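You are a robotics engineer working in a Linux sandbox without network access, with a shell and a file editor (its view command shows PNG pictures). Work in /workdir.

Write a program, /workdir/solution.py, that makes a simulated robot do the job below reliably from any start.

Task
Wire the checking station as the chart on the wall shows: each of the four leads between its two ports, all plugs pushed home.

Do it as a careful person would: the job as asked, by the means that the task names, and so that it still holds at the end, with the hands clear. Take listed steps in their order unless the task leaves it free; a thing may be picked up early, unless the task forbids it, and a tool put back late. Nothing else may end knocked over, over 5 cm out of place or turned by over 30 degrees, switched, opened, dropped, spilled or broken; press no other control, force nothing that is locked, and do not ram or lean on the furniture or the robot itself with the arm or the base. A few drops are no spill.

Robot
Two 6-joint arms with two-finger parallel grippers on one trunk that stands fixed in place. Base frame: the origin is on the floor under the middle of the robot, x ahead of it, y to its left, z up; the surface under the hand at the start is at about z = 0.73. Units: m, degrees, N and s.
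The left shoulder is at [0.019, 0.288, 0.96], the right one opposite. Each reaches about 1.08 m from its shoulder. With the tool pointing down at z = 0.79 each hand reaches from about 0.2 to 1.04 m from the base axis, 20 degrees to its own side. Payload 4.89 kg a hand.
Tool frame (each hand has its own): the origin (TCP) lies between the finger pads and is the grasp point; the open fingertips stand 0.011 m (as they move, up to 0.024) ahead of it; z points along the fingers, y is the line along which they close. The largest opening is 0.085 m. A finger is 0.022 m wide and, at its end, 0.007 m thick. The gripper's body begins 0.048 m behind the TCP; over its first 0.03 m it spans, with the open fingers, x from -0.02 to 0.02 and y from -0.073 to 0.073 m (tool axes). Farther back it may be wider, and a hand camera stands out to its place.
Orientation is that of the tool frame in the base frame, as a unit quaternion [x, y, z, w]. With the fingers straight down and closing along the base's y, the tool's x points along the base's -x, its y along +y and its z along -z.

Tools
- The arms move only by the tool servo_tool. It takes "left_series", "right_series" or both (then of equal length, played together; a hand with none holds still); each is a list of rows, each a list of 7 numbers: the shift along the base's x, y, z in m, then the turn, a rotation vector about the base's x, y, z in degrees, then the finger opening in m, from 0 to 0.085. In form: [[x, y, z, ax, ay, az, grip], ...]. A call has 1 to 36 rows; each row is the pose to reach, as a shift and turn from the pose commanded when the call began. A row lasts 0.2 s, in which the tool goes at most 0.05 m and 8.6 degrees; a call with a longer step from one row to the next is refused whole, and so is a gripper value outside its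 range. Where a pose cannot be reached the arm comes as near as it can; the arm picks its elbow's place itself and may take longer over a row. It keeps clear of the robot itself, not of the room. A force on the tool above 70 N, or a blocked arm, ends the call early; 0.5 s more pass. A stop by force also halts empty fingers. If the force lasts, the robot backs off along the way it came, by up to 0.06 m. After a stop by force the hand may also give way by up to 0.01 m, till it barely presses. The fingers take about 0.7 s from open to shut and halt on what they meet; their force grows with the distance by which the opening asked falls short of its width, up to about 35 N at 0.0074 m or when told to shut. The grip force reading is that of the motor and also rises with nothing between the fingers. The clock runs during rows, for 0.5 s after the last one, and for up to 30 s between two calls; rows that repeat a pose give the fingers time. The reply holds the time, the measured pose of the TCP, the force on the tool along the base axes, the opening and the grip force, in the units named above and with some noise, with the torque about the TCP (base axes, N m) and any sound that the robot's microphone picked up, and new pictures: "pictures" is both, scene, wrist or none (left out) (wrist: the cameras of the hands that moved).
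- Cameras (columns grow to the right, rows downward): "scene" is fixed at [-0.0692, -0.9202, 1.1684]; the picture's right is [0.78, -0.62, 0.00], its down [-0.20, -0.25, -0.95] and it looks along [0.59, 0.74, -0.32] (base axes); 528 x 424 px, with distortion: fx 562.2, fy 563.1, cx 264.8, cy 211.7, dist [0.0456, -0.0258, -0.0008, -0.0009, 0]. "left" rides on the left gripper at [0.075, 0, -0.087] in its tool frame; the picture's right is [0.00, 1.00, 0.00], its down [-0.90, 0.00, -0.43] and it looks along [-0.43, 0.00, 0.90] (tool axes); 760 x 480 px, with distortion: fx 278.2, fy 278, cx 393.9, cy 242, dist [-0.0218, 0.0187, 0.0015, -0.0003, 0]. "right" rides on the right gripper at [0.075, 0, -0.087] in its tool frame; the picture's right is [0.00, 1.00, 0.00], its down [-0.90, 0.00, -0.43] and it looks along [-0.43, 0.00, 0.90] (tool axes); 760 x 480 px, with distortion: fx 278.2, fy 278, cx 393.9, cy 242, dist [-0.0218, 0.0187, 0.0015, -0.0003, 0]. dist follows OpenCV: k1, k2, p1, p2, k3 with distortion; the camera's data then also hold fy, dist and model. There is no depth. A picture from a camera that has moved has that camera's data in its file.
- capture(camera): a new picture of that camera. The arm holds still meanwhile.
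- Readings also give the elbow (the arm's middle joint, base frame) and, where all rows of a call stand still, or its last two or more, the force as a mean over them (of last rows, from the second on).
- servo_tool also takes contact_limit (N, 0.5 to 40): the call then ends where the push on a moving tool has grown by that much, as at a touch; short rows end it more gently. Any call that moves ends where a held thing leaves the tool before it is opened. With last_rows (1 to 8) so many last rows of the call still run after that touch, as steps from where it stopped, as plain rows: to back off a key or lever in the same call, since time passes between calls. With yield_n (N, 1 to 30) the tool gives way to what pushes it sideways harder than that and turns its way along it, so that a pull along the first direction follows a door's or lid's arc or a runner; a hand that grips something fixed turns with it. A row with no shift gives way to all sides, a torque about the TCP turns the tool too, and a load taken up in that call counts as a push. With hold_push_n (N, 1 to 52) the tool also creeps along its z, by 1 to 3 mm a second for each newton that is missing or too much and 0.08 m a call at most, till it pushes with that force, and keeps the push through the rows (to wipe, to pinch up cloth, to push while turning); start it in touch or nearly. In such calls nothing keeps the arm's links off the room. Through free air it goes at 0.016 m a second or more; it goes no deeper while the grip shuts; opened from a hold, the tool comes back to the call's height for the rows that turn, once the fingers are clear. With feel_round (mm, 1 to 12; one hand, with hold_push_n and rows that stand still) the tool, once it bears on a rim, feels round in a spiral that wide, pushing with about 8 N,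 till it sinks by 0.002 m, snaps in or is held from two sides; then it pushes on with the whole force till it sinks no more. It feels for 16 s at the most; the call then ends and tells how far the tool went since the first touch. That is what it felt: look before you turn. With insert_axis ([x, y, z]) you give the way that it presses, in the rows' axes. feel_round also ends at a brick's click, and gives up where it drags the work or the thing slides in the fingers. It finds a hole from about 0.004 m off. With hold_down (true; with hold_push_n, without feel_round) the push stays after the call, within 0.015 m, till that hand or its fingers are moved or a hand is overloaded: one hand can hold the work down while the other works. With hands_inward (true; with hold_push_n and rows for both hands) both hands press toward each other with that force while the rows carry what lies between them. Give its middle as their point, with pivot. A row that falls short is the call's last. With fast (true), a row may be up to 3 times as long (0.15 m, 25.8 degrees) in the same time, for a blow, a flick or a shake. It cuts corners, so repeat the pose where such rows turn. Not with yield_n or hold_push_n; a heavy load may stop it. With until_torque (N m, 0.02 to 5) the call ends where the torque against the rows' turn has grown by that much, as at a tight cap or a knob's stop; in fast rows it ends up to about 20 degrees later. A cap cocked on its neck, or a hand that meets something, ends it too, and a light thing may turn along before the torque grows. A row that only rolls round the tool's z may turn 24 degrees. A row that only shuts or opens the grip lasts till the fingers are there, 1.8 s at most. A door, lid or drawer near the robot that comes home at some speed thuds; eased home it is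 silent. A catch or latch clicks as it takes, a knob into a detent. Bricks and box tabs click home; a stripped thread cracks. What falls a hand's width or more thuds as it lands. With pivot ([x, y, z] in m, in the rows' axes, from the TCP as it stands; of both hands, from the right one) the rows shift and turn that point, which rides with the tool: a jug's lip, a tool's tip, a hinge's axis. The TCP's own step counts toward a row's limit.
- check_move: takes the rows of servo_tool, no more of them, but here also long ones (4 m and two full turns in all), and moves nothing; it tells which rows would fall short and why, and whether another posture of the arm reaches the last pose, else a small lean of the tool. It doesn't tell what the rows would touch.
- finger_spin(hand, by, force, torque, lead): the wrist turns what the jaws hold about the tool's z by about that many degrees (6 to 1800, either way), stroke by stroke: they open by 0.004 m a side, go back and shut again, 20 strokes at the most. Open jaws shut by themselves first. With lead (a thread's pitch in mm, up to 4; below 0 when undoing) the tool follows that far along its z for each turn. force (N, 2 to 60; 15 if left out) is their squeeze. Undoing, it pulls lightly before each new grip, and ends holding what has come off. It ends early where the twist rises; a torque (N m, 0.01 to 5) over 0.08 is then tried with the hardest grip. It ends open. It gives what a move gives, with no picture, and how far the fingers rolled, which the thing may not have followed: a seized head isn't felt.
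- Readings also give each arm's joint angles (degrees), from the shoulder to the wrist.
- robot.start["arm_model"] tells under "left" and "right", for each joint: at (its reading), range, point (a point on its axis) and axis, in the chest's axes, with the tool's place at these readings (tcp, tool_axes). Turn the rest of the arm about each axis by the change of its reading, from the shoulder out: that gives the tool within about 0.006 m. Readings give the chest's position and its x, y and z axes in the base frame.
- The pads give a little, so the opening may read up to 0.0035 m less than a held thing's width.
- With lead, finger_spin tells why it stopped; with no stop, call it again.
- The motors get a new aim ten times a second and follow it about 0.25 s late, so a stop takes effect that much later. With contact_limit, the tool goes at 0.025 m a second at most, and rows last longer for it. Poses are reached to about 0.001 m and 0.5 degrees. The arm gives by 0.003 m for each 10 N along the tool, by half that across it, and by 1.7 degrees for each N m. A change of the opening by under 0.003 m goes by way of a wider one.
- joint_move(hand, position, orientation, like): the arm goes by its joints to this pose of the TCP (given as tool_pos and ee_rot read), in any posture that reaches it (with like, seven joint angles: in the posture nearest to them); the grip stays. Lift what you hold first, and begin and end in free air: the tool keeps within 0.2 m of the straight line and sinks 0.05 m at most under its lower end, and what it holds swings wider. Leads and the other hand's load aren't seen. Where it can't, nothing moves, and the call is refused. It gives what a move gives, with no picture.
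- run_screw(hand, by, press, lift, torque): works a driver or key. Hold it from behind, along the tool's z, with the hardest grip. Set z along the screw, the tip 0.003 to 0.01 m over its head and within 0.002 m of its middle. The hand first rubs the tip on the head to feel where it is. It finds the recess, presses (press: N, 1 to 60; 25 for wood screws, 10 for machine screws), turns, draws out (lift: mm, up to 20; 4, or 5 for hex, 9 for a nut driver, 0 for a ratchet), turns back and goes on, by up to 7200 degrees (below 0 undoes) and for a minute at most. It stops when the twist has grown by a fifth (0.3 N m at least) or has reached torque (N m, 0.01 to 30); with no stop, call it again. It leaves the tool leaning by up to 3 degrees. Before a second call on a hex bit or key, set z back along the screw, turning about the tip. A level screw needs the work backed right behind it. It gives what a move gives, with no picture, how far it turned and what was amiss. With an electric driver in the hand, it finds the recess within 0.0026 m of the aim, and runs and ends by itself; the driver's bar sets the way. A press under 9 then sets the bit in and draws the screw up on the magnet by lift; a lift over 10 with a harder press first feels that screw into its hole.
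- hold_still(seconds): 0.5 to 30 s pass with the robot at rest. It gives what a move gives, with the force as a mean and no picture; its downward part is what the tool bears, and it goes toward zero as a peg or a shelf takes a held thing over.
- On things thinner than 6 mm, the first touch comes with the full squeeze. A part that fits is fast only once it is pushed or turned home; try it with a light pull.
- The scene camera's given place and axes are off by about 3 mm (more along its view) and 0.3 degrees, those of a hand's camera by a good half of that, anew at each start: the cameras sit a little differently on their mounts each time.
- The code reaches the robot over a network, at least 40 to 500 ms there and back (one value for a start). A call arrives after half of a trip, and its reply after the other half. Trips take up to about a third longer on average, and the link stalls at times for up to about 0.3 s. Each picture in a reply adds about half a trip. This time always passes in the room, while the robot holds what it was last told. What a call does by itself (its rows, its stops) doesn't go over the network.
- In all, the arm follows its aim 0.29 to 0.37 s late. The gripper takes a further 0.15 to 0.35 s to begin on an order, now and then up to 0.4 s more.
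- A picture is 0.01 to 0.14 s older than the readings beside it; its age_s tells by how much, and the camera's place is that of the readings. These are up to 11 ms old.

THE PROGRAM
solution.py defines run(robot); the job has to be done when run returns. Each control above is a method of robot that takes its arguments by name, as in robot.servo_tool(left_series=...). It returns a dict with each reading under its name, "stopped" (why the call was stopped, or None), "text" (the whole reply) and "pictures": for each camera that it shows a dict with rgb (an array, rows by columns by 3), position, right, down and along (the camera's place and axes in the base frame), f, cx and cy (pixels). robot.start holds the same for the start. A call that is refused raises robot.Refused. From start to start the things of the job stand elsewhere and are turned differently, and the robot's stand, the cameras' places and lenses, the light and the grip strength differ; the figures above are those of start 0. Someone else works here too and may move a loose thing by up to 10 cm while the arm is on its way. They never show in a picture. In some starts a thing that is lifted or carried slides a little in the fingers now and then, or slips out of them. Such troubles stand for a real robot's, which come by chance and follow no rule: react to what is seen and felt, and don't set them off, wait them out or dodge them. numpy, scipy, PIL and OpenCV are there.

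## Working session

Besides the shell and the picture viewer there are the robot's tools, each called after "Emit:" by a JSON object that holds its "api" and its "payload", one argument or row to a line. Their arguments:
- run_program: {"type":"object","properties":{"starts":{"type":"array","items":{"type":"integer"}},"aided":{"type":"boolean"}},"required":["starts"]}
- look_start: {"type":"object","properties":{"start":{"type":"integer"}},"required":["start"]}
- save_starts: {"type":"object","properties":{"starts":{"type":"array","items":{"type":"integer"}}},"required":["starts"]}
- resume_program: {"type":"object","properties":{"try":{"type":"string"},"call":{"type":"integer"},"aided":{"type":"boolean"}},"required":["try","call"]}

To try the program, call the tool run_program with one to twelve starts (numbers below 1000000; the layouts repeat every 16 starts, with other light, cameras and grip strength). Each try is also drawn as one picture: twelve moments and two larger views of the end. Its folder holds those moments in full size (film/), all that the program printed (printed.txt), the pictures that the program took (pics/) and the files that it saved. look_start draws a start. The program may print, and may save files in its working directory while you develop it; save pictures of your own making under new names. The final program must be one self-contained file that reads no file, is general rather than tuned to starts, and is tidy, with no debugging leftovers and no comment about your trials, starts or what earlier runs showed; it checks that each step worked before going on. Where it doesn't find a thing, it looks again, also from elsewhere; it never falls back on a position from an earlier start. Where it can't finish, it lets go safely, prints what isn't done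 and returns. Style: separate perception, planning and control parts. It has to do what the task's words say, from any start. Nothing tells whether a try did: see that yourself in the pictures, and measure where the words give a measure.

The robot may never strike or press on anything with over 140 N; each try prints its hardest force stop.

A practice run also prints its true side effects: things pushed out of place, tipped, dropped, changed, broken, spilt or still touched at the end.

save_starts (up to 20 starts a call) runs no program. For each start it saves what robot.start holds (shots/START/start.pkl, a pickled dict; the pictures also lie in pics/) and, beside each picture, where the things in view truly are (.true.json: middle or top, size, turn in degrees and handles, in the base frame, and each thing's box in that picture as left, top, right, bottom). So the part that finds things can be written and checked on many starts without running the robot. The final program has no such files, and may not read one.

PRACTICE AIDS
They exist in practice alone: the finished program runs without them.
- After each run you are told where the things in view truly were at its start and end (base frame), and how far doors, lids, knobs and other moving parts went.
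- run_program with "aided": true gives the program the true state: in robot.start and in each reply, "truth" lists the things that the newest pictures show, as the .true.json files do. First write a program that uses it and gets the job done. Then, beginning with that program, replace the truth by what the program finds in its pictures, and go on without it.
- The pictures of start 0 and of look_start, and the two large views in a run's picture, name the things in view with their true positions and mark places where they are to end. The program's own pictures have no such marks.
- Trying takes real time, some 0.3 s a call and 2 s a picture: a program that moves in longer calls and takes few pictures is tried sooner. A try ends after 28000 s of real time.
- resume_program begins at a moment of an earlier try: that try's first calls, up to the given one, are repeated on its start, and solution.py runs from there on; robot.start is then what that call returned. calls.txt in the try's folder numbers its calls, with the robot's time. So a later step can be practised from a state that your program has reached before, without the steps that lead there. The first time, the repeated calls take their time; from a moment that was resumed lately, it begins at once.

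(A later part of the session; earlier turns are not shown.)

Emit:
{"api": "run_program", "payload": {
  "starts": [1,5,7,8,9,10,11,12,13,14,15,16],
  "aided": true
}}

```text
start 1: the program ran to its end; ended at 706 s after 295 calls; force stops 0; side effects: none; picture: runs/011_start1/film.png
truly, at the start (base frame, m): red lead middle [0.44, 0.096, 0.733]; red lead plug middle [0.428, 0.271, 0.736], turned 5.0 degrees; red lead plug middle [0.459, -0.079, 0.736], turned -175.0 degrees; blue lead middle [0.389, 0.201, 0.733]; blue lead plug middle [0.401, 0.377, 0.736], turned -3.0 degrees; blue lead plug middle [0.385, 0.026, 0.736], turned 177.0 degrees; white lead middle [0.354, -0.35, 0.732]; white lead plug middle [0.381, -0.177, 0.735], turned -8.0 degrees; white lead plug middle [0.334, -0.525, 0.735], turned 172.0 degrees; black lead middle [0.464, -0.384, 0.733]; black lead plug middle [0.486, -0.208, 0.736], turned -6.0 degrees; black lead plug middle [0.449, -0.562, 0.736], turned 174.0 degrees
truly, at the end (base frame, m): red lead middle [0.394, 0.11, 0.753]; red lead plug middle [0.491, 0.16, 0.772], turned -90.0 degrees; red lead plug middle [0.491, 0.059, 0.772], turned -90.0 degrees; blue lead middle [0.405, -0.094, 0.754]; blue lead plug middle [0.491, 0.005, 0.772], turned -90.0 degrees; blue lead plug middle [0.491, -0.16, 0.771], turned -90.0 degrees; white lead middle [0.41, -0.16, 0.756]; white lead plug middle [0.49, -0.049, 0.772], turned -90.0 degrees; white lead plug middle [0.491, -0.272, 0.772], turned -90.0 degrees; black lead middle [0.395, -0.371, 0.752]; black lead plug middle [0.493, -0.328, 0.772], turned -90.0 degrees; black lead plug middle [0.493, -0.43, 0.772], turned -90.0 degrees
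All four leads are plugged in and checked.
TTPPPPPPPTPhhhh

start 5: the program ran to its end; ended at 670 s after 286 calls; force stops 0; side effects: none; picture: runs/011_start5/film.png
truly, at the start (base frame, m): red lead middle [0.493, 0.254, 0.733]; red lead plug middle [0.47, 0.428, 0.736], turned 9.0 degrees; red lead plug middle [0.523, 0.081, 0.736], turned -171.0 degrees; blue lead middle [0.35, 0.195, 0.733]; blue lead plug middle [0.341, 0.37, 0.736], turned 4.0 degrees; blue lead plug middle [0.367, 0.02, 0.736], turned -176.0 degrees; white lead middle [0.47, -0.175, 0.733]; white lead plug middle [0.504, -0.001, 0.735], turned -7.0 degrees; white lead plug middle [0.459, -0.349, 0.735], turned 173.0 degrees; black lead middle [0.521, -0.275, 0.733]; black lead plug middle [0.499, -0.097, 0.736], turned 11.0 degrees; black lead plug middle [0.566, -0.447, 0.736], turned -169.0 degrees
truly, at the end (base frame, m): red lead middle [0.444, 0.208, 0.753]; red lead plug middle [0.541, 0.26, 0.772], turned -89.0 degrees; red lead plug middle [0.541, 0.159, 0.772], turned -90.0 degrees; blue lead middle [0.449, 0.022, 0.754]; blue lead plug middle [0.541, 0.105, 0.772], turned -90.0 degrees; blue lead plug middle [0.541, -0.06, 0.772], turned -90.0 degrees; white lead middle [0.46, -0.057, 0.756]; white lead plug middle [0.541, 0.051, 0.772], turned -90.0 degrees; white lead plug middle [0.54, -0.172, 0.772], turned -90.0 degrees; black lead middle [0.445, -0.273, 0.753]; black lead plug middle [0.543, -0.228, 0.772], turned -90.0 degrees; black lead plug middle [0.543, -0.33, 0.772], turned -90.0 degrees
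All four leads are plugged in and checked.
TTTTPPPPPPPPhhhh

start 7: the program ran to its end; ended at 716 s after 278 calls; force stops 1, the hardest at 70 N; side effects: none; picture: runs/011_start7/film.png
truly, at the start (base frame, m): red lead middle [0.613, 0.148, 0.733]; red lead plug middle [0.59, 0.322, 0.736], turned 9.0 degrees; red lead plug middle [0.645, -0.025, 0.736], turned -171.0 degrees; blue lead middle [0.519, 0.191, 0.733]; blue lead plug middle [0.536, 0.367, 0.736], turned -4.0 degrees; blue lead plug middle [0.511, 0.016, 0.736], turned 176.0 degrees; white lead middle [0.554, -0.341, 0.732]; white lead plug middle [0.62, -0.178, 0.735], turned -21.0 degrees; white lead plug middle [0.495, -0.506, 0.735], turned 159.0 degrees; black lead middle [0.546, -0.198, 0.733]; black lead plug middle [0.604, -0.03, 0.736], turned -18.0 degrees; black lead plug middle [0.496, -0.369, 0.736], turned 162.0 degrees
truly, at the end (base frame, m): red lead middle [0.544, 0.159, 0.753]; red lead plug middle [0.641, 0.21, 0.772], turned -90.0 degrees; red lead plug middle [0.641, 0.109, 0.772], turned -89.0 degrees; blue lead middle [0.55, -0.028, 0.753]; blue lead plug middle [0.641, 0.055, 0.772], turned -90.0 degrees; blue lead plug middle [0.641, -0.11, 0.772], turned -91.0 degrees; white lead middle [0.566, -0.115, 0.783]; white lead plug middle [0.64, 0.001, 0.772], turned -90.0 degrees; white lead plug middle [0.64, -0.222, 0.772], turned -90.0 degrees; black lead middle [0.545, -0.317, 0.752]; black lead plug middle [0.643, -0.278, 0.772], turned -91.0 degrees; black lead plug middle [0.643, -0.38, 0.772], turned -91.0 degrees
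All four leads are plugged in and checked.
TTTPPPPPPPPhhhh

start 8: the program ran to its end; ended at 550 s after 250 calls; force stops 0; side effects: none; picture: runs/011_start8/film.png
truly, at the start (base frame, m): red lead middle [0.569, 0.245, 0.733]; red lead plug middle [0.61, 0.416, 0.736], turned -12.0 degrees; red lead plug middle [0.536, 0.072, 0.736], turned 168.0 degrees; blue lead middle [0.507, 0.321, 0.733]; blue lead plug middle [0.549, 0.492, 0.736], turned -12.0 degrees; blue lead plug middle [0.473, 0.149, 0.736], turned 168.0 degrees; white lead middle [0.475, -0.207, 0.732]; white lead plug middle [0.491, -0.038, 0.735], turned -8.0 degrees; white lead plug middle [0.479, -0.375, 0.735], turned 173.0 degrees; black lead middle [0.482, -0.208, 0.734]; black lead plug middle [0.553, -0.043, 0.736], turned -20.0 degrees; black lead plug middle [0.409, -0.373, 0.736], turned 155.0 degrees
truly, at the end (base frame, m): red lead middle [0.494, 0.21, 0.753]; red lead plug middle [0.591, 0.26, 0.772], turned -90.0 degrees; red lead plug middle [0.591, 0.159, 0.772], turned -90.0 degrees; blue lead middle [0.5, 0.022, 0.753]; blue lead plug middle [0.591, 0.105, 0.772], turned -90.0 degrees; blue lead plug middle [0.591, -0.06, 0.772], turned -89.0 degrees; white lead middle [0.537, -0.083, 0.801]; white lead plug middle [0.589, 0.048, 0.772], turned -81.0 degrees; white lead plug middle [0.59, -0.172, 0.772], turned -90.0 degrees; black lead middle [0.496, -0.265, 0.755]; black lead plug middle [0.593, -0.228, 0.772], turned -90.0 degrees; black lead plug middle [0.593, -0.33, 0.772], turned -91.0 degrees
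All four leads are plugged in and checked.
TPPPPPPPPhhhh

start 9: the program ran to its end; ended at 563 s after 246 calls; force stops 0; side effects: none; picture: runs/011_start9/film.png
truly, at the start (base frame, m): red lead middle [0.615, 0.276, 0.733]; red lead plug middle [0.612, 0.452, 0.736], turned 3.0 degrees; red lead plug middle [0.627, 0.1, 0.736], turned -178.0 degrees; blue lead middle [0.508, 0.192, 0.733]; blue lead plug middle [0.539, 0.365, 0.736], turned -9.0 degrees; blue lead plug middle [0.486, 0.017, 0.736], turned 171.0 degrees; white lead middle [0.567, -0.125, 0.732]; white lead plug middle [0.554, 0.05, 0.735], turned 5.0 degrees; white lead plug middle [0.587, -0.299, 0.735], turned -175.0 degrees; black lead middle [0.622, -0.154, 0.733]; black lead plug middle [0.627, 0.023, 0.736], turned 0.0 degrees; black lead plug middle [0.626, -0.332, 0.736], turned 180.0 degrees
truly, at the end (base frame, m): red lead middle [0.594, 0.259, 0.753]; red lead plug middle [0.691, 0.31, 0.772], turned -90.0 degrees; red lead plug middle [0.691, 0.209, 0.772], turned -90.0 degrees; blue lead middle [0.6, 0.072, 0.754]; blue lead plug middle [0.691, 0.155, 0.772], turned -90.0 degrees; blue lead plug middle [0.691, -0.01, 0.772], turned -90.0 degrees; white lead middle [0.61, -0.01, 0.755]; white lead plug middle [0.691, 0.101, 0.772], turned -90.0 degrees; white lead plug middle [0.69, -0.122, 0.772], turned -90.0 degrees; black lead middle [0.596, -0.213, 0.754]; black lead plug middle [0.693, -0.178, 0.772], turned -91.0 degrees; black lead plug middle [0.693, -0.28, 0.772], turned -91.0 degrees
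All four leads are plugged in and checked.
PfhPPPPPPPhhhh

start 10: the program ran to its end; ended at 490 s after 215 calls; force stops 0; side effects: none; picture: runs/011_start10/film.png
truly, at the start (base frame, m): red lead middle [0.372, 0.195, 0.735]; red lead plug middle [0.421, 0.363, 0.736], turned -15.0 degrees; red lead plug middle [0.335, 0.023, 0.737], turned 167.0 degrees; blue lead middle [0.366, 0.126, 0.734]; blue lead plug middle [0.314, 0.294, 0.736], turned 17.0 degrees; blue lead plug middle [0.428, -0.038, 0.736], turned -160.0 degrees; white lead middle [0.304, -0.288, 0.732]; white lead plug middle [0.328, -0.114, 0.735], turned -7.0 degrees; white lead plug middle [0.288, -0.463, 0.735], turned 173.0 degrees; black lead middle [0.475, -0.296, 0.733]; black lead plug middle [0.458, -0.119, 0.736], turned 7.0 degrees; black lead plug middle [0.5, -0.472, 0.736], turned -173.0 degrees
truly, at the end (base frame, m): red lead middle [0.425, 0.114, 0.753]; red lead plug middle [0.491, 0.21, 0.772], turned -89.0 degrees; red lead plug middle [0.491, 0.109, 0.772], turned -90.0 degrees; blue lead middle [0.423, 0.008, 0.756]; blue lead plug middle [0.491, 0.055, 0.772], turned -90.0 degrees; blue lead plug middle [0.491, -0.11, 0.772], turned -90.0 degrees; white lead middle [0.41, -0.11, 0.756]; white lead plug middle [0.49, 0.001, 0.772], turned -90.0 degrees; white lead plug middle [0.491, -0.222, 0.772], turned -90.0 degrees; black lead middle [0.475, -0.296, 0.733]; black lead plug middle [0.458, -0.119, 0.736], turned 6.0 degrees; black lead plug middle [0.5, -0.472, 0.736], turned -173.0 degrees
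Not done: no plug in count button OUT, piece counter BUTTON
PPPPPPhNNhhhNNNN

start 11: the program ran to its end; ended at 857 s after 359 calls; force stops 0; side effects: none; picture: runs/011_start11/film.png
truly, at the start (base frame, m): red lead middle [0.547, 0.265, 0.733]; red lead plug middle [0.598, 0.433, 0.736], turned -13.0 degrees; red lead plug middle [0.52, 0.091, 0.736], turned 167.0 degrees; blue lead middle [0.506, 0.17, 0.733]; blue lead plug middle [0.525, 0.346, 0.736], turned 0.0 degrees; blue lead plug middle [0.523, -0.005, 0.736], turned 180.0 degrees; white lead middle [0.429, -0.286, 0.732]; white lead plug middle [0.439, -0.111, 0.735], turned -2.0 degrees; white lead plug middle [0.427, -0.461, 0.735], turned 178.0 degrees; black lead middle [0.511, -0.297, 0.733]; black lead plug middle [0.521, -0.12, 0.736], turned -2.0 degrees; black lead plug middle [0.509, -0.475, 0.736], turned 178.0 degrees
truly, at the end (base frame, m): red lead middle [0.444, 0.165, 0.753]; red lead plug middle [0.541, 0.21, 0.772], turned -89.0 degrees; red lead plug middle [0.541, 0.109, 0.772], turned -90.0 degrees; blue lead middle [0.502, -0.082, 0.768]; blue lead plug middle [0.54, 0.054, 0.772], turned -85.0 degrees; blue lead plug middle [0.541, -0.111, 0.772], turned -88.0 degrees; white lead middle [0.462, -0.116, 0.758]; white lead plug middle [0.54, 0.001, 0.772], turned -90.0 degrees; white lead plug middle [0.541, -0.222, 0.772], turned -90.0 degrees; black lead middle [0.497, -0.267, 0.768]; black lead plug middle [0.543, -0.277, 0.772], turned -101.0 degrees; black lead plug middle [0.543, -0.38, 0.772], turned 89.0 degrees
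All four leads are plugged in and checked.
TTTTP!PPPPP!PP!PPPhhhhhh

start 12: the program ran to its end; ended at 902 s after 383 calls; force stops 0; side effects: none; picture: runs/011_start12/film.png
truly, at the start (base frame, m): red lead middle [0.61, 0.129, 0.733]; red lead plug middle [0.652, 0.3, 0.736], turned -10.0 degrees; red lead plug middle [0.567, -0.043, 0.736], turned 165.0 degrees; blue lead middle [0.554, 0.156, 0.734]; blue lead plug middle [0.504, 0.324, 0.736], turned 15.0 degrees; blue lead plug middle [0.62, -0.005, 0.737], turned -161.0 degrees; white lead middle [0.548, -0.37, 0.732]; white lead plug middle [0.508, -0.199, 0.735], turned 15.0 degrees; white lead plug middle [0.596, -0.539, 0.735], turned -166.0 degrees; black lead middle [0.609, -0.345, 0.733]; black lead plug middle [0.591, -0.168, 0.736], turned 7.0 degrees; black lead plug middle [0.635, -0.521, 0.736], turned -173.0 degrees
truly, at the end (base frame, m): red lead middle [0.55, 0.101, 0.758]; red lead plug middle [0.641, 0.16, 0.772], turned 91.0 degrees; red lead plug middle [0.641, 0.059, 0.772], turned 94.0 degrees; blue lead middle [0.55, -0.082, 0.754]; blue lead plug middle [0.641, 0.005, 0.772], turned -90.0 degrees; blue lead plug middle [0.641, -0.16, 0.772], turned -90.0 degrees; white lead middle [0.56, -0.16, 0.756]; white lead plug middle [0.64, -0.049, 0.772], turned -90.0 degrees; white lead plug middle [0.64, -0.272, 0.772], turned -90.0 degrees; black lead middle [0.544, -0.373, 0.753]; black lead plug middle [0.643, -0.328, 0.772], turned -90.0 degrees; black lead plug middle [0.643, -0.43, 0.772], turned -90.0 degrees
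All four leads are plugged in and checked.
TTP!PPPPPPT!PPhhh!Phhhh

start 13: the program ran to its end; ended at 599 s after 241 calls; force stops 0; side effects: none; picture: runs/011_start13/film.png
truly, at the start (base frame, m): red lead middle [0.532, 0.174, 0.733]; red lead plug middle [0.496, 0.346, 0.736], turned 13.0 degrees; red lead plug middle [0.576, 0.003, 0.736], turned -167.0 degrees; blue lead middle [0.468, 0.258, 0.733]; blue lead plug middle [0.442, 0.432, 0.736], turned 10.0 degrees; blue lead plug middle [0.503, 0.086, 0.736], turned -170.0 degrees; white lead middle [0.48, -0.224, 0.732]; white lead plug middle [0.484, -0.048, 0.735], turned 0.0 degrees; white lead plug middle [0.484, -0.399, 0.735], turned 180.0 degrees; black lead middle [0.419, -0.123, 0.733]; black lead plug middle [0.417, 0.055, 0.736], turned 2.0 degrees; black lead plug middle [0.429, -0.301, 0.736], turned -178.0 degrees
truly, at the end (base frame, m): red lead middle [0.494, 0.26, 0.754]; red lead plug middle [0.591, 0.31, 0.772], turned -91.0 degrees; red lead plug middle [0.591, 0.209, 0.772], turned -90.0 degrees; blue lead middle [0.5, 0.071, 0.752]; blue lead plug middle [0.591, 0.155, 0.772], turned -90.0 degrees; blue lead plug middle [0.591, -0.011, 0.772], turned -88.0 degrees; white lead middle [0.509, -0.011, 0.756]; white lead plug middle [0.59, 0.101, 0.771], turned -90.0 degrees; white lead plug middle [0.59, -0.122, 0.772], turned -91.0 degrees; black lead middle [0.494, -0.226, 0.753]; black lead plug middle [0.593, -0.178, 0.772], turned -89.0 degrees; black lead plug middle [0.593, -0.28, 0.772], turned -90.0 degrees
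All four leads are plugged in and checked.
T!PPPPPPPPhhhh

start 14: the program ran to its end; ended at 674 s after 279 calls; force stops 0; side effects: none; picture: runs/011_start14/film.png
truly, at the start (base frame, m): red lead middle [0.573, 0.271, 0.733]; red lead plug middle [0.564, 0.447, 0.736], turned 4.0 degrees; red lead plug middle [0.59, 0.096, 0.736], turned -176.0 degrees; blue lead middle [0.401, 0.148, 0.733]; blue lead plug middle [0.389, 0.324, 0.736], turned 6.0 degrees; blue lead plug middle [0.422, -0.026, 0.736], turned -175.0 degrees; white lead middle [0.423, -0.157, 0.732]; white lead plug middle [0.383, 0.014, 0.735], turned 15.0 degrees; white lead plug middle [0.471, -0.326, 0.735], turned -166.0 degrees; black lead middle [0.549, -0.292, 0.733]; black lead plug middle [0.563, -0.115, 0.736], turned -3.0 degrees; black lead plug middle [0.542, -0.47, 0.736], turned 177.0 degrees
truly, at the end (base frame, m): red lead middle [0.494, 0.21, 0.753]; red lead plug middle [0.591, 0.26, 0.772], turned -90.0 degrees; red lead plug middle [0.591, 0.159, 0.772], turned -90.0 degrees; blue lead middle [0.5, 0.022, 0.752]; blue lead plug middle [0.591, 0.105, 0.772], turned -90.0 degrees; blue lead plug middle [0.591, -0.06, 0.772], turned -90.0 degrees; white lead middle [0.51, -0.06, 0.758]; white lead plug middle [0.59, 0.051, 0.772], turned -90.0 degrees; white lead plug middle [0.59, -0.172, 0.772], turned -90.0 degrees; black lead middle [0.496, -0.297, 0.756]; black lead plug middle [0.593, -0.228, 0.772], turned -90.0 degrees; black lead plug middle [0.592, -0.33, 0.772], turned -90.0 degrees
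All four leads are plugged in and checked.
TTPPPPPT!PPPhhhh

start 15: the program ran to its end; ended at 767 s after 331 calls; force stops 0; side effects: none; picture: runs/011_start15/film.png
truly, at the start (base frame, m): red lead middle [0.487, 0.17, 0.734]; red lead plug middle [0.48, 0.346, 0.736], turned 0.0 degrees; red lead plug middle [0.483, -0.006, 0.736], turned -180.0 degrees; blue lead middle [0.517, 0.346, 0.733]; blue lead plug middle [0.578, 0.511, 0.736], turned -19.0 degrees; blue lead plug middle [0.463, 0.179, 0.736], turned 161.0 degrees; white lead middle [0.554, -0.163, 0.732]; white lead plug middle [0.554, 0.012, 0.735], turned 1.0 degrees; white lead plug middle [0.562, -0.339, 0.735], turned -179.0 degrees; black lead middle [0.477, -0.085, 0.733]; black lead plug middle [0.527, 0.085, 0.736], turned -15.0 degrees; black lead plug middle [0.434, -0.258, 0.736], turned 165.0 degrees
truly, at the end (base frame, m): red lead middle [0.544, 0.258, 0.753]; red lead plug middle [0.641, 0.31, 0.772], turned -89.0 degrees; red lead plug middle [0.641, 0.209, 0.772], turned -89.0 degrees; blue lead middle [0.556, 0.067, 0.761]; blue lead plug middle [0.641, 0.155, 0.772], turned -89.0 degrees; blue lead plug middle [0.641, -0.01, 0.772], turned 97.0 degrees; white lead middle [0.561, -0.01, 0.753]; white lead plug middle [0.64, 0.101, 0.772], turned -90.0 degrees; white lead plug middle [0.64, -0.122, 0.772], turned -90.0 degrees; black lead middle [0.543, -0.227, 0.753]; black lead plug middle [0.643, -0.178, 0.772], turned -91.0 degrees; black lead plug middle [0.643, -0.28, 0.771], turned -90.0 degrees
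All four leads are plugged in and checked.
PPPPPPPT!T!TPf!Phhhhh

start 16: the program ran to its end; ended at 659 s after 276 calls; force stops 0; side effects: none; picture: runs/011_start16/film.png
truly, at the start (base frame, m): red lead middle [0.505, 0.103, 0.733]; red lead plug middle [0.474, 0.276, 0.736], turned 11.0 degrees; red lead plug middle [0.544, -0.068, 0.736], turned -169.0 degrees; blue lead middle [0.525, 0.013, 0.734]; blue lead plug middle [0.522, 0.188, 0.736], turned 7.0 degrees; blue lead plug middle [0.531, -0.163, 0.736], turned -178.0 degrees; white lead middle [0.422, -0.347, 0.732]; white lead plug middle [0.394, -0.174, 0.735], turned 11.0 degrees; white lead plug middle [0.459, -0.519, 0.735], turned -169.0 degrees; black lead middle [0.383, -0.245, 0.734]; black lead plug middle [0.423, -0.072, 0.736], turned -14.0 degrees; black lead plug middle [0.334, -0.417, 0.736], turned 166.0 degrees
truly, at the end (base frame, m): red lead middle [0.444, 0.11, 0.753]; red lead plug middle [0.541, 0.16, 0.772], turned -90.0 degrees; red lead plug middle [0.541, 0.059, 0.772], turned -90.0 degrees; blue lead middle [0.465, -0.053, 0.781]; blue lead plug middle [0.541, 0.006, 0.772], turned -92.0 degrees; blue lead plug middle [0.541, -0.16, 0.772], turned -90.0 degrees; white lead middle [0.458, -0.159, 0.765]; white lead plug middle [0.541, -0.049, 0.772], turned -90.0 degrees; white lead plug middle [0.541, -0.271, 0.772], turned -91.0 degrees; black lead middle [0.444, -0.379, 0.754]; black lead plug middle [0.543, -0.328, 0.772], turned -91.0 degrees; black lead plug middle [0.543, -0.43, 0.772], turned -90.0 degrees
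All four leads are plugged in and checked.
TPPPPPPPTTPhhhh
```

```bash
cd /workdir && wc -l src/*.py && cat src/a_model.py src/b_perception.py
```

```text
  127 src/a_model.py
  318 src/b_perception.py
  381 src/c_planning.py
  448 src/d_control.py
 1274 total
"""Wire the checking station: plug each of the four leads into the two ports that the chart names.

Lengths are in metres and angles in degrees. Unless said otherwise, places are given in the station's
frame: its origin lies on the bench under the count button's port, x points into the devices' fronts,
y along the row to the left and z up. A pose is an array (x, y, z, yaw, lean, roll).
"""
from collections import namedtuple
from functools import lru_cache

import cv2
import numpy as np
from scipy import ndimage
from scipy.optimize import least_squares
from scipy.spatial.transform import Rotation

# ======================================================================================================
# The equipment
# ======================================================================================================

HANDS = ("left", "right")

# The chart on the wall: each lead with its two ports, the left one first.
CHART = {
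    "red": ("light panel POWER", "power unit LIGHT"),
    "blue": ("power unit VACUUM", "thread vacuum POWER"),
    "white": ("power unit COUNTER", "piece counter POWER"),
    "black": ("piece counter BUTTON", "count button OUT"),
}
LEAD_OF = {port: lead for lead, ports in CHART.items() for port in ports}

# Where along the row each port is looked for; its place is then measured.
PORT_ALONG = {
    "count button OUT": 0.0, "piece counter BUTTON": 0.102, "piece counter POWER": 0.157,
    "thread vacuum POWER": 0.268, "power unit COUNTER": 0.379, "power unit VACUUM": 0.433,
    "power unit LIGHT": 0.487, "light panel POWER": 0.588,
}
PORT_HEIGHT = 0.042
BUTTON_CAP = np.array([0.036, 0.0, 0.085])

# Boxes (x0, x1, y0, y1, z0, z1) round the devices.
DEVICES = np.array([
    [0.0, 0.072, -0.037, 0.037, 0.0, 0.071],    # count button
    [0.016, 0.056, -0.02, 0.02, 0.0, 0.094],    # its cap
    [0.0, 0.082, 0.071, 0.188, 0.0, 0.121],     # piece counter
    [0.0, 0.102, 0.219, 0.317, 0.0, 0.071],     # thread vacuum
    [0.007, 0.095, 0.224, 0.312, 0.0, 0.175],   # its drum
    [0.008, 0.066, 0.254, 0.282, 0.0, 0.218],   # its nozzle
    [0.0, 0.092, 0.349, 0.517, 0.0, 0.072],     # power unit
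    [0.0, 0.122, 0.549, 0.707, 0.0, 0.073],     # light panel
])
WALL = np.array([0.228, 1.0, -2.0, 2.0, -1.0, 2.0])
BENCH = (-0.297, 0.17, -0.28, 0.94)             # x0, x1, y0, y1

# A plug: its body's width and height, its pin's length, and half the width and height of its hole.
PlugKind = namedtuple("PlugKind", "width height pin hole")
KIND = {
    "red": PlugKind(0.013, 0.013, 0.0095, (0.0033, 0.0033)),
    "blue": PlugKind(0.013, 0.013, 0.0095, (0.0033, 0.0033)),
    "white": PlugKind(0.017, 0.011, 0.009, (0.0067, 0.003)),
    "black": PlugKind(0.013, 0.013, 0.014, (0.0023, 0.0023)),
}
HALF_BODY = 0.013      # from the middle of a plug's body to either end of it
SLEEVE_END = 0.025     # from that middle back to where the cable leaves the sleeve
BODY_END = 0.027       # from the plate to the outer end of a body that is home
CABLE_LENGTH = 0.335

# The hand's camera in the tool frame, and the angle between its view and the fingers.
CAMERA_PLACE = np.array([0.075, 0.0, -0.087])
CAMERA_PITCH = 25.5
TOOL_DOWN = np.diag([-1.0, 1.0, -1.0])

# In the robot's base frame: where an idle hand waits, and a box round the trunk.
PARKED = {"left": np.array([0.38, 0.66, 1.08]), "right": np.array([0.38, -0.66, 1.08])}
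TRUNK = np.array([[-1.0, 0.09, -0.3, 0.3, 0.0, 1.0]])


def other_hand(hand):
    return HANDS[1 - HANDS.index(hand)]


def heading(yaw):
    """The level unit vector at this yaw."""
    angle = np.radians(yaw)
    return np.stack([np.cos(angle), np.sin(angle), np.zeros_like(angle)], axis=-1)


def yaw_of(vector):
    return np.degrees(np.arctan2(vector[..., 1], vector[..., 0]))


def wrapped(angle):
    return (angle + 180.0) % 360.0 - 180.0


def attitude(pose):
    """Axes of a thing that is yawed, rolled about its heading and leant so that its nose rises."""
    pose = np.asarray(pose, float)
    angles = np.stack([pose[..., 3], pose[..., 5], -pose[..., 4]], axis=-1)
    return Rotation.from_euler("ZXY", angles, degrees=True).as_matrix()


def pose_from(position, axes):
    yaw, roll, dip = Rotation.from_matrix(axes).as_euler("ZXY", degrees=True)
    return np.array([*position, yaw, -dip, roll])


def tool_axes(pose):
    """With all angles zero the fingers point down and the camera is on the robot's side of them."""
    return attitude(pose) @ TOOL_DOWN


def shifted(pose, by):
    return np.concatenate([pose[:3] + by, pose[3:]])


class Frame:
    """An upright frame within the robot's base frame."""

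    def __init__(self, origin=(0.0, 0.0, 0.0), yaw=0.0):
        self.origin = np.array(origin, float)
        self.axes = Rotation.from_euler("z", yaw, degrees=True).as_matrix()

    def local(self, points):
        return (np.asarray(points, float) - self.origin) @ self.axes

    def base(self, points):
        return np.asarray(points, float) @ self.axes.T + self.origin


# ======================================================================================================
# Perception
# ======================================================================================================

class View:
    """A picture with its camera's place in a frame, corrected by the mount error (shift, rotation vector)."""

    def __init__(self, picture, frame, mount=np.zeros(6)):
        self.picture = picture
        self.rgb = np.asarray(picture["rgb"])
        u, _, vt = np.linalg.svd(np.array([picture["right"], picture["down"], picture["along"]], float))
        axes = u @ vt
        self.position = frame.local(picture["position"] + mount[:3] @ axes)
        self.axes = Rotation.from_rotvec(mount[3:], degrees=True).as_matrix() @ axes @ frame.axes
        self.focal = np.array([picture["f"], picture.get("fy", picture["f"])], float)
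        self.centre = np.array([picture["cx"], picture["cy"]], float)
        self.dist = np.array(picture.get("dist", np.zeros(5)), float)

    def project(self, points):
        """Pixels (column, row) of points; far outside the picture for those behind the camera."""
        seen = (np.asarray(points, float) - self.position) @ self.axes.T
        depth = np.maximum(seen[..., 2], 1e-6)
        x, y = np.clip(seen[..., 0] / depth, -3, 3), np.clip(seen[..., 1] / depth, -3, 3)
        k1, k2, p1, p2, k3 = self.dist
        r2 = x * x + y * y
        gain = 1 + r2 * (k1 + r2 * (k2 + r2 * k3))
        bent = np.stack([x * gain + 2 * p1 * x * y + p2 * (r2 + 2 * x * x),
                         y * gain + 2 * p2 * x * y + p1 * (r2 + 2 * y * y)], axis=-1)
        return np.where(((seen[..., 2] > 0.01) & (r2 < 4))[..., None], bent * self.focal + self.centre, -1e3)

    def on_level(self, pixel, height):
        """The point at this height that a pixel shows."""
        matrix = np.array([[self.focal[0], 0, self.centre[0]], [0, self.focal[1], self.centre[1]], [0, 0, 1]])
        x, y = cv2.undistortPoints(np.array(pixel, float).reshape(1, 1, 2), matrix, self.dist)[0, 0]
        ray = np.array([x, y, 1.0]) @ self.axes
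        return self.position + ray * (height - self.position[2]) / ray[2]

    def sample(self, pixels):
        pixels = pixels.astype(np.float32)
        return cv2.remap(self.rgb, pixels[..., 0], pixels[..., 1], cv2.INTER_CUBIC).astype(np.float32)

    def shows(self, pixels):
        """Which pixels lie in the picture and clear of the hand's own fingers (opened by 0.035 at most)."""
        height, width = self.rgb.shape[:2]
        u, v = pixels[..., 0], pixels[..., 1]
        x, y = (u - self.centre[0]) / self.focal[0], (v - self.centre[1]) / self.focal[1]
        fingers = (y > 0.04) & (np.abs(x) < np.maximum(0.29, 0.29 + 1.6 * (y - 0.17)))
        return (u > 2) & (v > 2) & (u < width - 3) & (v < height - 3) & ~fingers


def box_corners(box):
    return np.array([[x, y, z] for x in box[0:2] for y in box[2:4] for z in box[4:6]])


def ramp(value, low, high):
    return np.clip((value - low) / (high - low), 0.0, 1.0)


def find_button(view, height):
    """The middle of the count button's green cap, known by the yellow box round it; None if it is not seen."""
    hue, saturation, value = cv2.split(cv2.cvtColor(cv2.GaussianBlur(view.rgb, (0, 0), 1), cv2.COLOR_RGB2HSV))
    green = (hue >= 45) & (hue <= 85) & (saturation > 100) & (value > 25)
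    yellow = (hue >= 17) & (hue <= 35) & (saturation > 150) & (value > 40)
    count, _, stats, centres = cv2.connectedComponentsWithStats(green.astype(np.uint8))
    for blob in sorted(range(1, count), key=lambda k: -stats[k, 4]):
        left, top, width, rows, area = stats[blob]
        around = yellow[max(top - rows, 0):top + 2 * rows, max(left - width, 0):left + 2 * width]
        rim = np.array([[left - 2, top + rows + 2], [left + width + 2, top + rows + 2]], float)
        if area > 60 and around.sum() > area and view.shows(rim).all():
            return view.on_level(centres[blob], height)
    return None


def find_hole(view, guess, lead, reach):
    """The pixel of a port's dark hole within reach of the guess, on the plane of the fronts; else None."""
    step, half_rows, half_columns = 0.00025, 38, 46
    count = int(reach / step) + half_columns
    z, y = np.mgrid[-count:count + 1, -count:count + 1] * step
    pixels = view.project(guess + np.stack([np.zeros_like(y), y, z], axis=-1))
    sight = guess - view.position
    if not view.shows(pixels[count, count]) or sight[0] < 0.45 * np.linalg.norm(sight):
        return None
    z, y = np.mgrid[-half_rows:half_rows + 1, -half_columns:half_columns + 1] * step
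    half_width, half_height = KIND[lead].hole
    if half_width == half_height:
        plate = np.hypot(y, z) > half_width
    else:
        plate = (np.abs(y) > half_width) | (np.abs(z) > half_height)
    template = cv2.GaussianBlur(plate.astype(np.float32), (0, 0), 2.5)
    match = cv2.matchTemplate(view.sample(pixels).mean(axis=2), template, cv2.TM_CCOEFF_NORMED)
    row, column = np.unravel_index(match.argmax(), match.shape)
    if match[row, column] < 0.85 or not (0 < row < match.shape[0] - 1 and 0 < column < match.shape[1] - 1):
        return None

    def peak(before, at, after):
        return 0.5 * (before - after) / (before - 2 * at + after)

    offset = [0.0, column + peak(*match[row, column - 1:column + 2]) + half_columns - count,
              row + peak(*match[row - 1:row + 2, column]) + half_rows - count]
    return view.project(guess + np.array(offset) * step)


Sighting = namedtuple("Sighting", "hand picture port pixel")


def fit_ports(sightings, frame):
    """The ports' places and both cameras' mount errors that explain the sightings best.

    The ports share one line, given by its shift and yaw within the frame. Returns the station's frame,
    the ports in it, the mount errors and each sighting's miss in pixels.
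    """
    names = list(PORT_ALONG)
    along = np.array([PORT_ALONG[name] for name in names])
    spread = np.concatenate([np.tile([2.5, 2.5, 2.5, 0.25, 0.25, 0.25], 2), [30, 30, 10, 3], np.full(len(names), 5)])

    def unpack(x):
        mounts = {hand: x[6 * k:6 * k + 6] * [1e-3, 1e-3, 1e-3, 1, 1, 1] for k, hand in enumerate(HANDS)}
        station = Frame(frame.base(x[12:15] * 1e-3), yaw_of(frame.axes[:, 0]) + x[15])
        ports = {name: np.array([0.0, y, PORT_HEIGHT]) for name, y in zip(names, along + x[16:] * 1e-3)}
        return station, ports, mounts

    def misses(x):
        station, ports, mounts = unpack(x)
        views = {id(s.picture): s for s in sightings}
        views = {key: View(s.picture, station, mounts[s.hand]) for key, s in views.items()}
        return np.array([views[id(s.picture)].project(ports[s.port]) - s.pixel for s in sightings])

    best = least_squares(lambda x: np.concatenate([misses(x).ravel() / 0.25, x / spread]),
                         np.zeros(len(spread)), loss="soft_l1", f_scale=2.0).x
    return (*unpack(best), np.linalg.norm(misses(best), axis=1))


def plug_gap(view, lead, port):
    """How far the plug in a port stands off the plate, by where its body ends in a view from above; else None."""
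    step, span = 0.0005, 7
    x, y = np.meshgrid(np.arange(-0.045, -0.013, step), np.arange(-0.018, 0.0181, step), indexing="ij")
    pixels = view.project(port + np.stack([x, y, np.full_like(x, KIND[lead].height / 2 - 0.002)], axis=-1))
    rgb, inner = view.sample(pixels), np.abs(y[0]) < 0.014
    beside = ndimage.median_filter(np.median(rgb[:, ~inner], axis=1, keepdims=True), (15, 1, 1), mode="nearest")
    colour = np.median(rgb[(x > -0.023) & (np.abs(y) < 0.004)], axis=0)
    contrast = colour - beside
    share = ((rgb - beside) * contrast).sum(axis=-1) / np.maximum((contrast ** 2).sum(axis=-1), 1.0)
    width = ramp(share[:, inner], 0.3, 0.7).sum(axis=1) * step
    rise = np.convolve(width, np.repeat([1.0, -1.0], span) / span, "valid")
    likeness = colour_likeness(colour / np.maximum(np.median(beside, axis=(0, 1)), 1.0))[lead]
    if not view.shows(pixels).all() or rise.max() < 0.003 or likeness < 0.1:
        return None
    return -BODY_END - (x[rise.argmax() + span, 0] - step / 2)


def colour_likeness(rgb):
    """How much each pixel looks like each lead (0 to 1), given colours in which the background is 1."""
    red, green, blue = np.moveaxis(rgb.astype(np.float32), -1, 0)
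    brightest, darkest = np.max([red, green, blue], axis=0), np.min([red, green, blue], axis=0)
    return {
        "red": ramp((red - np.maximum(green, blue)) / (brightest + 0.3), 0.08, 0.36),
        "blue": ramp((blue - red) / (brightest + 0.3), 0.08, 0.36),
        "white": ramp(darkest, 1.04, 1.2),
        "black": ramp(1 - brightest - 1.5 * (brightest - darkest - 0.05).clip(0), 0.27, 0.57),
    }


@lru_cache
def plug_outline(lead):
    """Points round a plug's top face, body and sleeve, about the body's middle with x toward the pin."""
    half = np.array([HALF_BODY, KIND[lead].width / 2, KIND[lead].height / 2])
    signs = box_corners([-1, 1, -1, 1, -1, 1])
    rounding = 0.0015
    body = np.vstack([signs * (half - rounding * (1 - axis)) for axis in np.eye(3)])
    top = signs[signs[:, 2] > 0] * (half - [rounding, rounding, 0.0])
    angles = np.linspace(0, 2 * np.pi, 8, endpoint=False)
    sleeve = np.vstack([np.stack([np.full(8, x), radius * np.cos(angles), radius * np.sin(angles)], axis=1)
                        for x, radius in ((-HALF_BODY, 0.0042), (-SLEEVE_END, 0.003))])
    return top, body, sleeve


Plug = namedtuple("Plug", "lead pose quality cable map")


class BenchMap:
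    """A picture laid out on the bench's plane, with how much each cell looks like each lead (0 to 1)."""

    LEVEL = 0.003

    def __init__(self, view, fixtures, bounds=BENCH, cell=0.001):
        self.view, self.cell = view, cell
        self.corner = np.array([bounds[0], bounds[2]])
        x, y = np.meshgrid(np.arange(bounds[0], bounds[1], cell), np.arange(bounds[2], bounds[3], cell),
                           indexing="ij")
        pixels = view.project(np.stack([x, y, np.full_like(x, self.LEVEL)], axis=-1))
        hidden = np.zeros(x.shape, np.uint8)
        for box in fixtures:
            self.fill(hidden, box_corners(box + [-0.001, 0.002, -0.002, 0.002, 0.0, 0.002]))
        on_bench = (x >= BENCH[0]) & (x <= BENCH[1]) & (y >= BENCH[2]) & (y <= BENCH[3])
        self.seen = view.shows(pixels) & on_bench & (hidden == 0)
        self.likeness = {lead: np.zeros(x.shape, np.float32) for lead in CHART}
        if self.seen.mean() > 0.05:
            rgb = view.sample(pixels)
            rgb = cv2.GaussianBlur(rgb / np.median(rgb[self.seen], axis=0), (0, 0), 0.0006 / cell)
            rough = colour_likeness(rgb / self.brightness(rgb, self.seen))
            dark = np.max([rough["red"], rough["blue"], rough["black"]], axis=0) > 0.4
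            bare = self.seen & (ndimage.distance_transform_edt(~(dark & self.seen)) * cell > 0.007)
            likeness = colour_likeness(rgb / self.brightness(rgb, bare if bare.any() else self.seen))
            self.likeness = {lead: layer * self.seen for lead, layer in likeness.items()}
        self.occupied = np.max(list(self.likeness.values()), axis=0)
        self.votes = {lead: (2 * layer - 1 + 0.7 * (self.occupied - layer)) * self.seen
                      for lead, layer in self.likeness.items()}

    def brightness(self, rgb, bare):
        """The bare bench's brightness round each cell, which follows the shadows on it."""
        skip = int(round(0.003 / self.cell))
        nearest = ndimage.distance_transform_edt(~bare[::skip, ::skip], return_distances=False, return_indices=True)
        grey = np.clip(rgb[::skip, ::skip].mean(axis=2)[tuple(nearest)] * 128, 1, 255).astype(np.uint8)
        return cv2.resize(cv2.medianBlur(grey, 19).astype(np.float32) / 128, bare.shape[::-1])[..., None]

    def cells(self, points):
        """The cells (row, column, unrounded) in which points appear, whatever their height."""
        points, eye = np.asarray(points, float), self.view.position
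        stretch = (eye[2] - self.LEVEL) / np.maximum(eye[2] - points[..., 2:], 0.01)
        return (eye[:2] + (points[..., :2] - eye[:2]) * stretch - self.corner) / self.cell

    def fill(self, canvas, points, origin=(0, 0)):
        outline = cv2.convexHull(np.round((self.cells(points) - origin)[:, ::-1] * 16).astype(np.int32))
        cv2.fillConvexPoly(canvas, outline, 255, cv2.LINE_AA, 4)

    def read(self, layer, places):
        """A layer's values at places (x, y) on the bench."""
        cells = (np.asarray(places)[..., :2] - self.corner) / self.cell
        return ndimage.map_coordinates(layer, np.moveaxis(cells, -1, 0), order=1, output=np.float32)

    def overlap(self, lead, pose):
        """How well a plug at this pose covers the cells of its colour, from -1 to 1."""
        size = int(0.09 / self.cell)
        origin = np.round(self.cells(pose[:3])).astype(int) - size // 2
        vote = cv2.getRectSubPix(self.votes[lead], (size, size), tuple((origin + (size - 1) / 2)[::-1]))
        top, whole = np.zeros((2, size, size), np.uint8)
        axes = attitude(pose)
        for canvas, points in zip((top, whole, whole), plug_outline(lead)):
            self.fill(canvas, pose[:3] + points @ axes.T, origin)
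        if lead == "white":     # its shaded sides need not be any brighter than the bench
            return ((top * np.minimum(vote, 0)).sum() + (whole * np.maximum(vote, 0)).sum()) / max(whole.sum(), 1)
        beyond = whole.copy()   # the body has to end where the pin begins
        self.fill(beyond, pose[:3] + (plug_outline(lead)[1] + [0.005, 0.0, 0.0]) @ axes.T, origin)
        return ((whole * vote).sum() - ((beyond - whole) * np.maximum(vote, 0)).sum()) / max(whole.sum(), 1)

    def fit_plug(self, lead, pose):
        """The pose near this one at which a lying plug fits best, and its overlap."""
        best = self.overlap(lead, pose)
        for shift, turn in ((0.003, 12.0), (0.0015, 6.0), (0.0006, 2.5), (0.0003, 1.0)):
            for _ in range(6):
                steps = [[*(heading(pose[3] + side) * shift), 0, 0, 0] for side in (0, 90, 180, 270)]
                trials = pose + np.array(steps + [[0, 0, 0, turn, 0, 0], [0, 0, 0, -turn, 0, 0]])
                scores = [self.overlap(lead, trial) for trial in trials]
                if max(scores) <= best:
                    break
                best, pose = max(scores), trials[int(np.argmax(scores))]
        return pose, best

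    def trace(self, lead, pose):
        """Points 0.004 apart along the cable from a plug's sleeve on, as far as it can be followed."""
        step, turns = 0.004, np.array([-24.0, -12.0, -5.0, 0.0, 5.0, 12.0, 24.0])
        layer = np.maximum(self.likeness[lead], 0.3 * self.occupied)
        paths = (pose[:3] - heading(pose[3]) * SLEEVE_END)[None, None, :2]
        yaws, scores = np.array([pose[3] + 180.0]), np.zeros(1)
        for _ in range(int(CABLE_LENGTH / step)):
            parent = np.repeat(np.arange(len(yaws)), len(turns))
            turn = np.tile(turns, len(yaws))
            yaws = yaws[parent] + turn
            ends = paths[parent, -1] + heading(yaws)[:, :2] * step
            flank = heading(yaws + 90)[:, :2] * 0.0012
            gain = np.mean([self.read(layer, ends + side * flank) for side in (-1, 0, 1)], axis=0)
            scores = scores[parent] + gain - (turn / 45) ** 2
            order = np.argsort(-scores)
            _, first = np.unique(np.round(np.column_stack([ends / 0.001, yaws / 10])[order]), axis=0,
                                 return_index=True)
            keep = order[np.sort(first)[:60]]
            paths = np.concatenate([paths[parent[keep]], ends[keep, None]], axis=1)
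            yaws, scores = yaws[keep], scores[keep]
        found = np.flatnonzero(self.read(self.likeness[lead], paths[0]) > 0.3)
        gaps = np.flatnonzero(np.diff(np.concatenate([[0], found, [10 ** 6]])) > 7)
        return paths[0, :found[gaps[0] - 1] + 1 if gaps[0] else 1]

    def plugs(self, lead, tries=5):
        """The plugs of this lead that lie in view, the surest first."""
        solid = cv2.blur(self.votes[lead], (int(0.011 / self.cell),) * 2)
        rows, columns = np.indices(solid.shape, sparse=True)
        found = []
        for _ in range(tries):
            row, column = np.unravel_index(solid.argmax(), solid.shape)
            if solid[row, column] < 0.3:
                break
            height = KIND[lead].height / 2
            place = np.array([*(self.corner + np.array([row, column]) * self.cell), self.LEVEL])
            place += (self.view.position - place) * (height - self.LEVEL) / (self.view.position[2] - self.LEVEL)
            starts = [np.array([*(place + heading(yaw) * slide), yaw, 0, 0])
                      for yaw in np.arange(0.0, 180.0, 20.0) for slide in (-0.007, 0.0, 0.007)]
            pose, _ = self.fit_plug(lead, max(starts, key=lambda start: self.overlap(lead, start)))
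            ways = [self.fit_plug(lead, pose + [0, 0, 0, turn, 0, 0]) for turn in (0, 180)]
            ways = [Plug(lead, pose, quality, self.trace(lead, pose), self) for pose, quality in ways]
            plug = max(ways, key=lambda way: way.quality + 0.03 * min(len(way.cable), 20))
            apart = all(np.linalg.norm(plug.pose[:2] - other.pose[:2]) > 0.012 for other in found)
            if plug.quality > 0.35 and len(plug.cable) > 3 and apart:
                found.append(plug)
            for middle in ((row, column), self.cells(plug.pose[:3])):
                solid[np.hypot(rows - middle[0], columns - middle[1]) < 0.018 / self.cell] = -1
        return sorted(found, key=lambda plug: -plug.quality)

    def far_end(self, lead, pose):
        """A stand-in for the unseen plug at the other end of this plug's cable; None if too little is seen."""
        x, y = self.corner + self.cells(pose[:3]) * self.cell
        cable = self.trace(lead, np.array([x, y, *pose[2:]]))[::-1]
        if len(cable) < 25:
            return None
        yaw = yaw_of(cable[0] - cable[4])
        place = np.array([*cable[0], KIND[lead].height / 2]) + heading(yaw) * SLEEVE_END
        return Plug(lead, np.array([*place, yaw, 0.0, 0.0]), 0.0, cable, self)
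```

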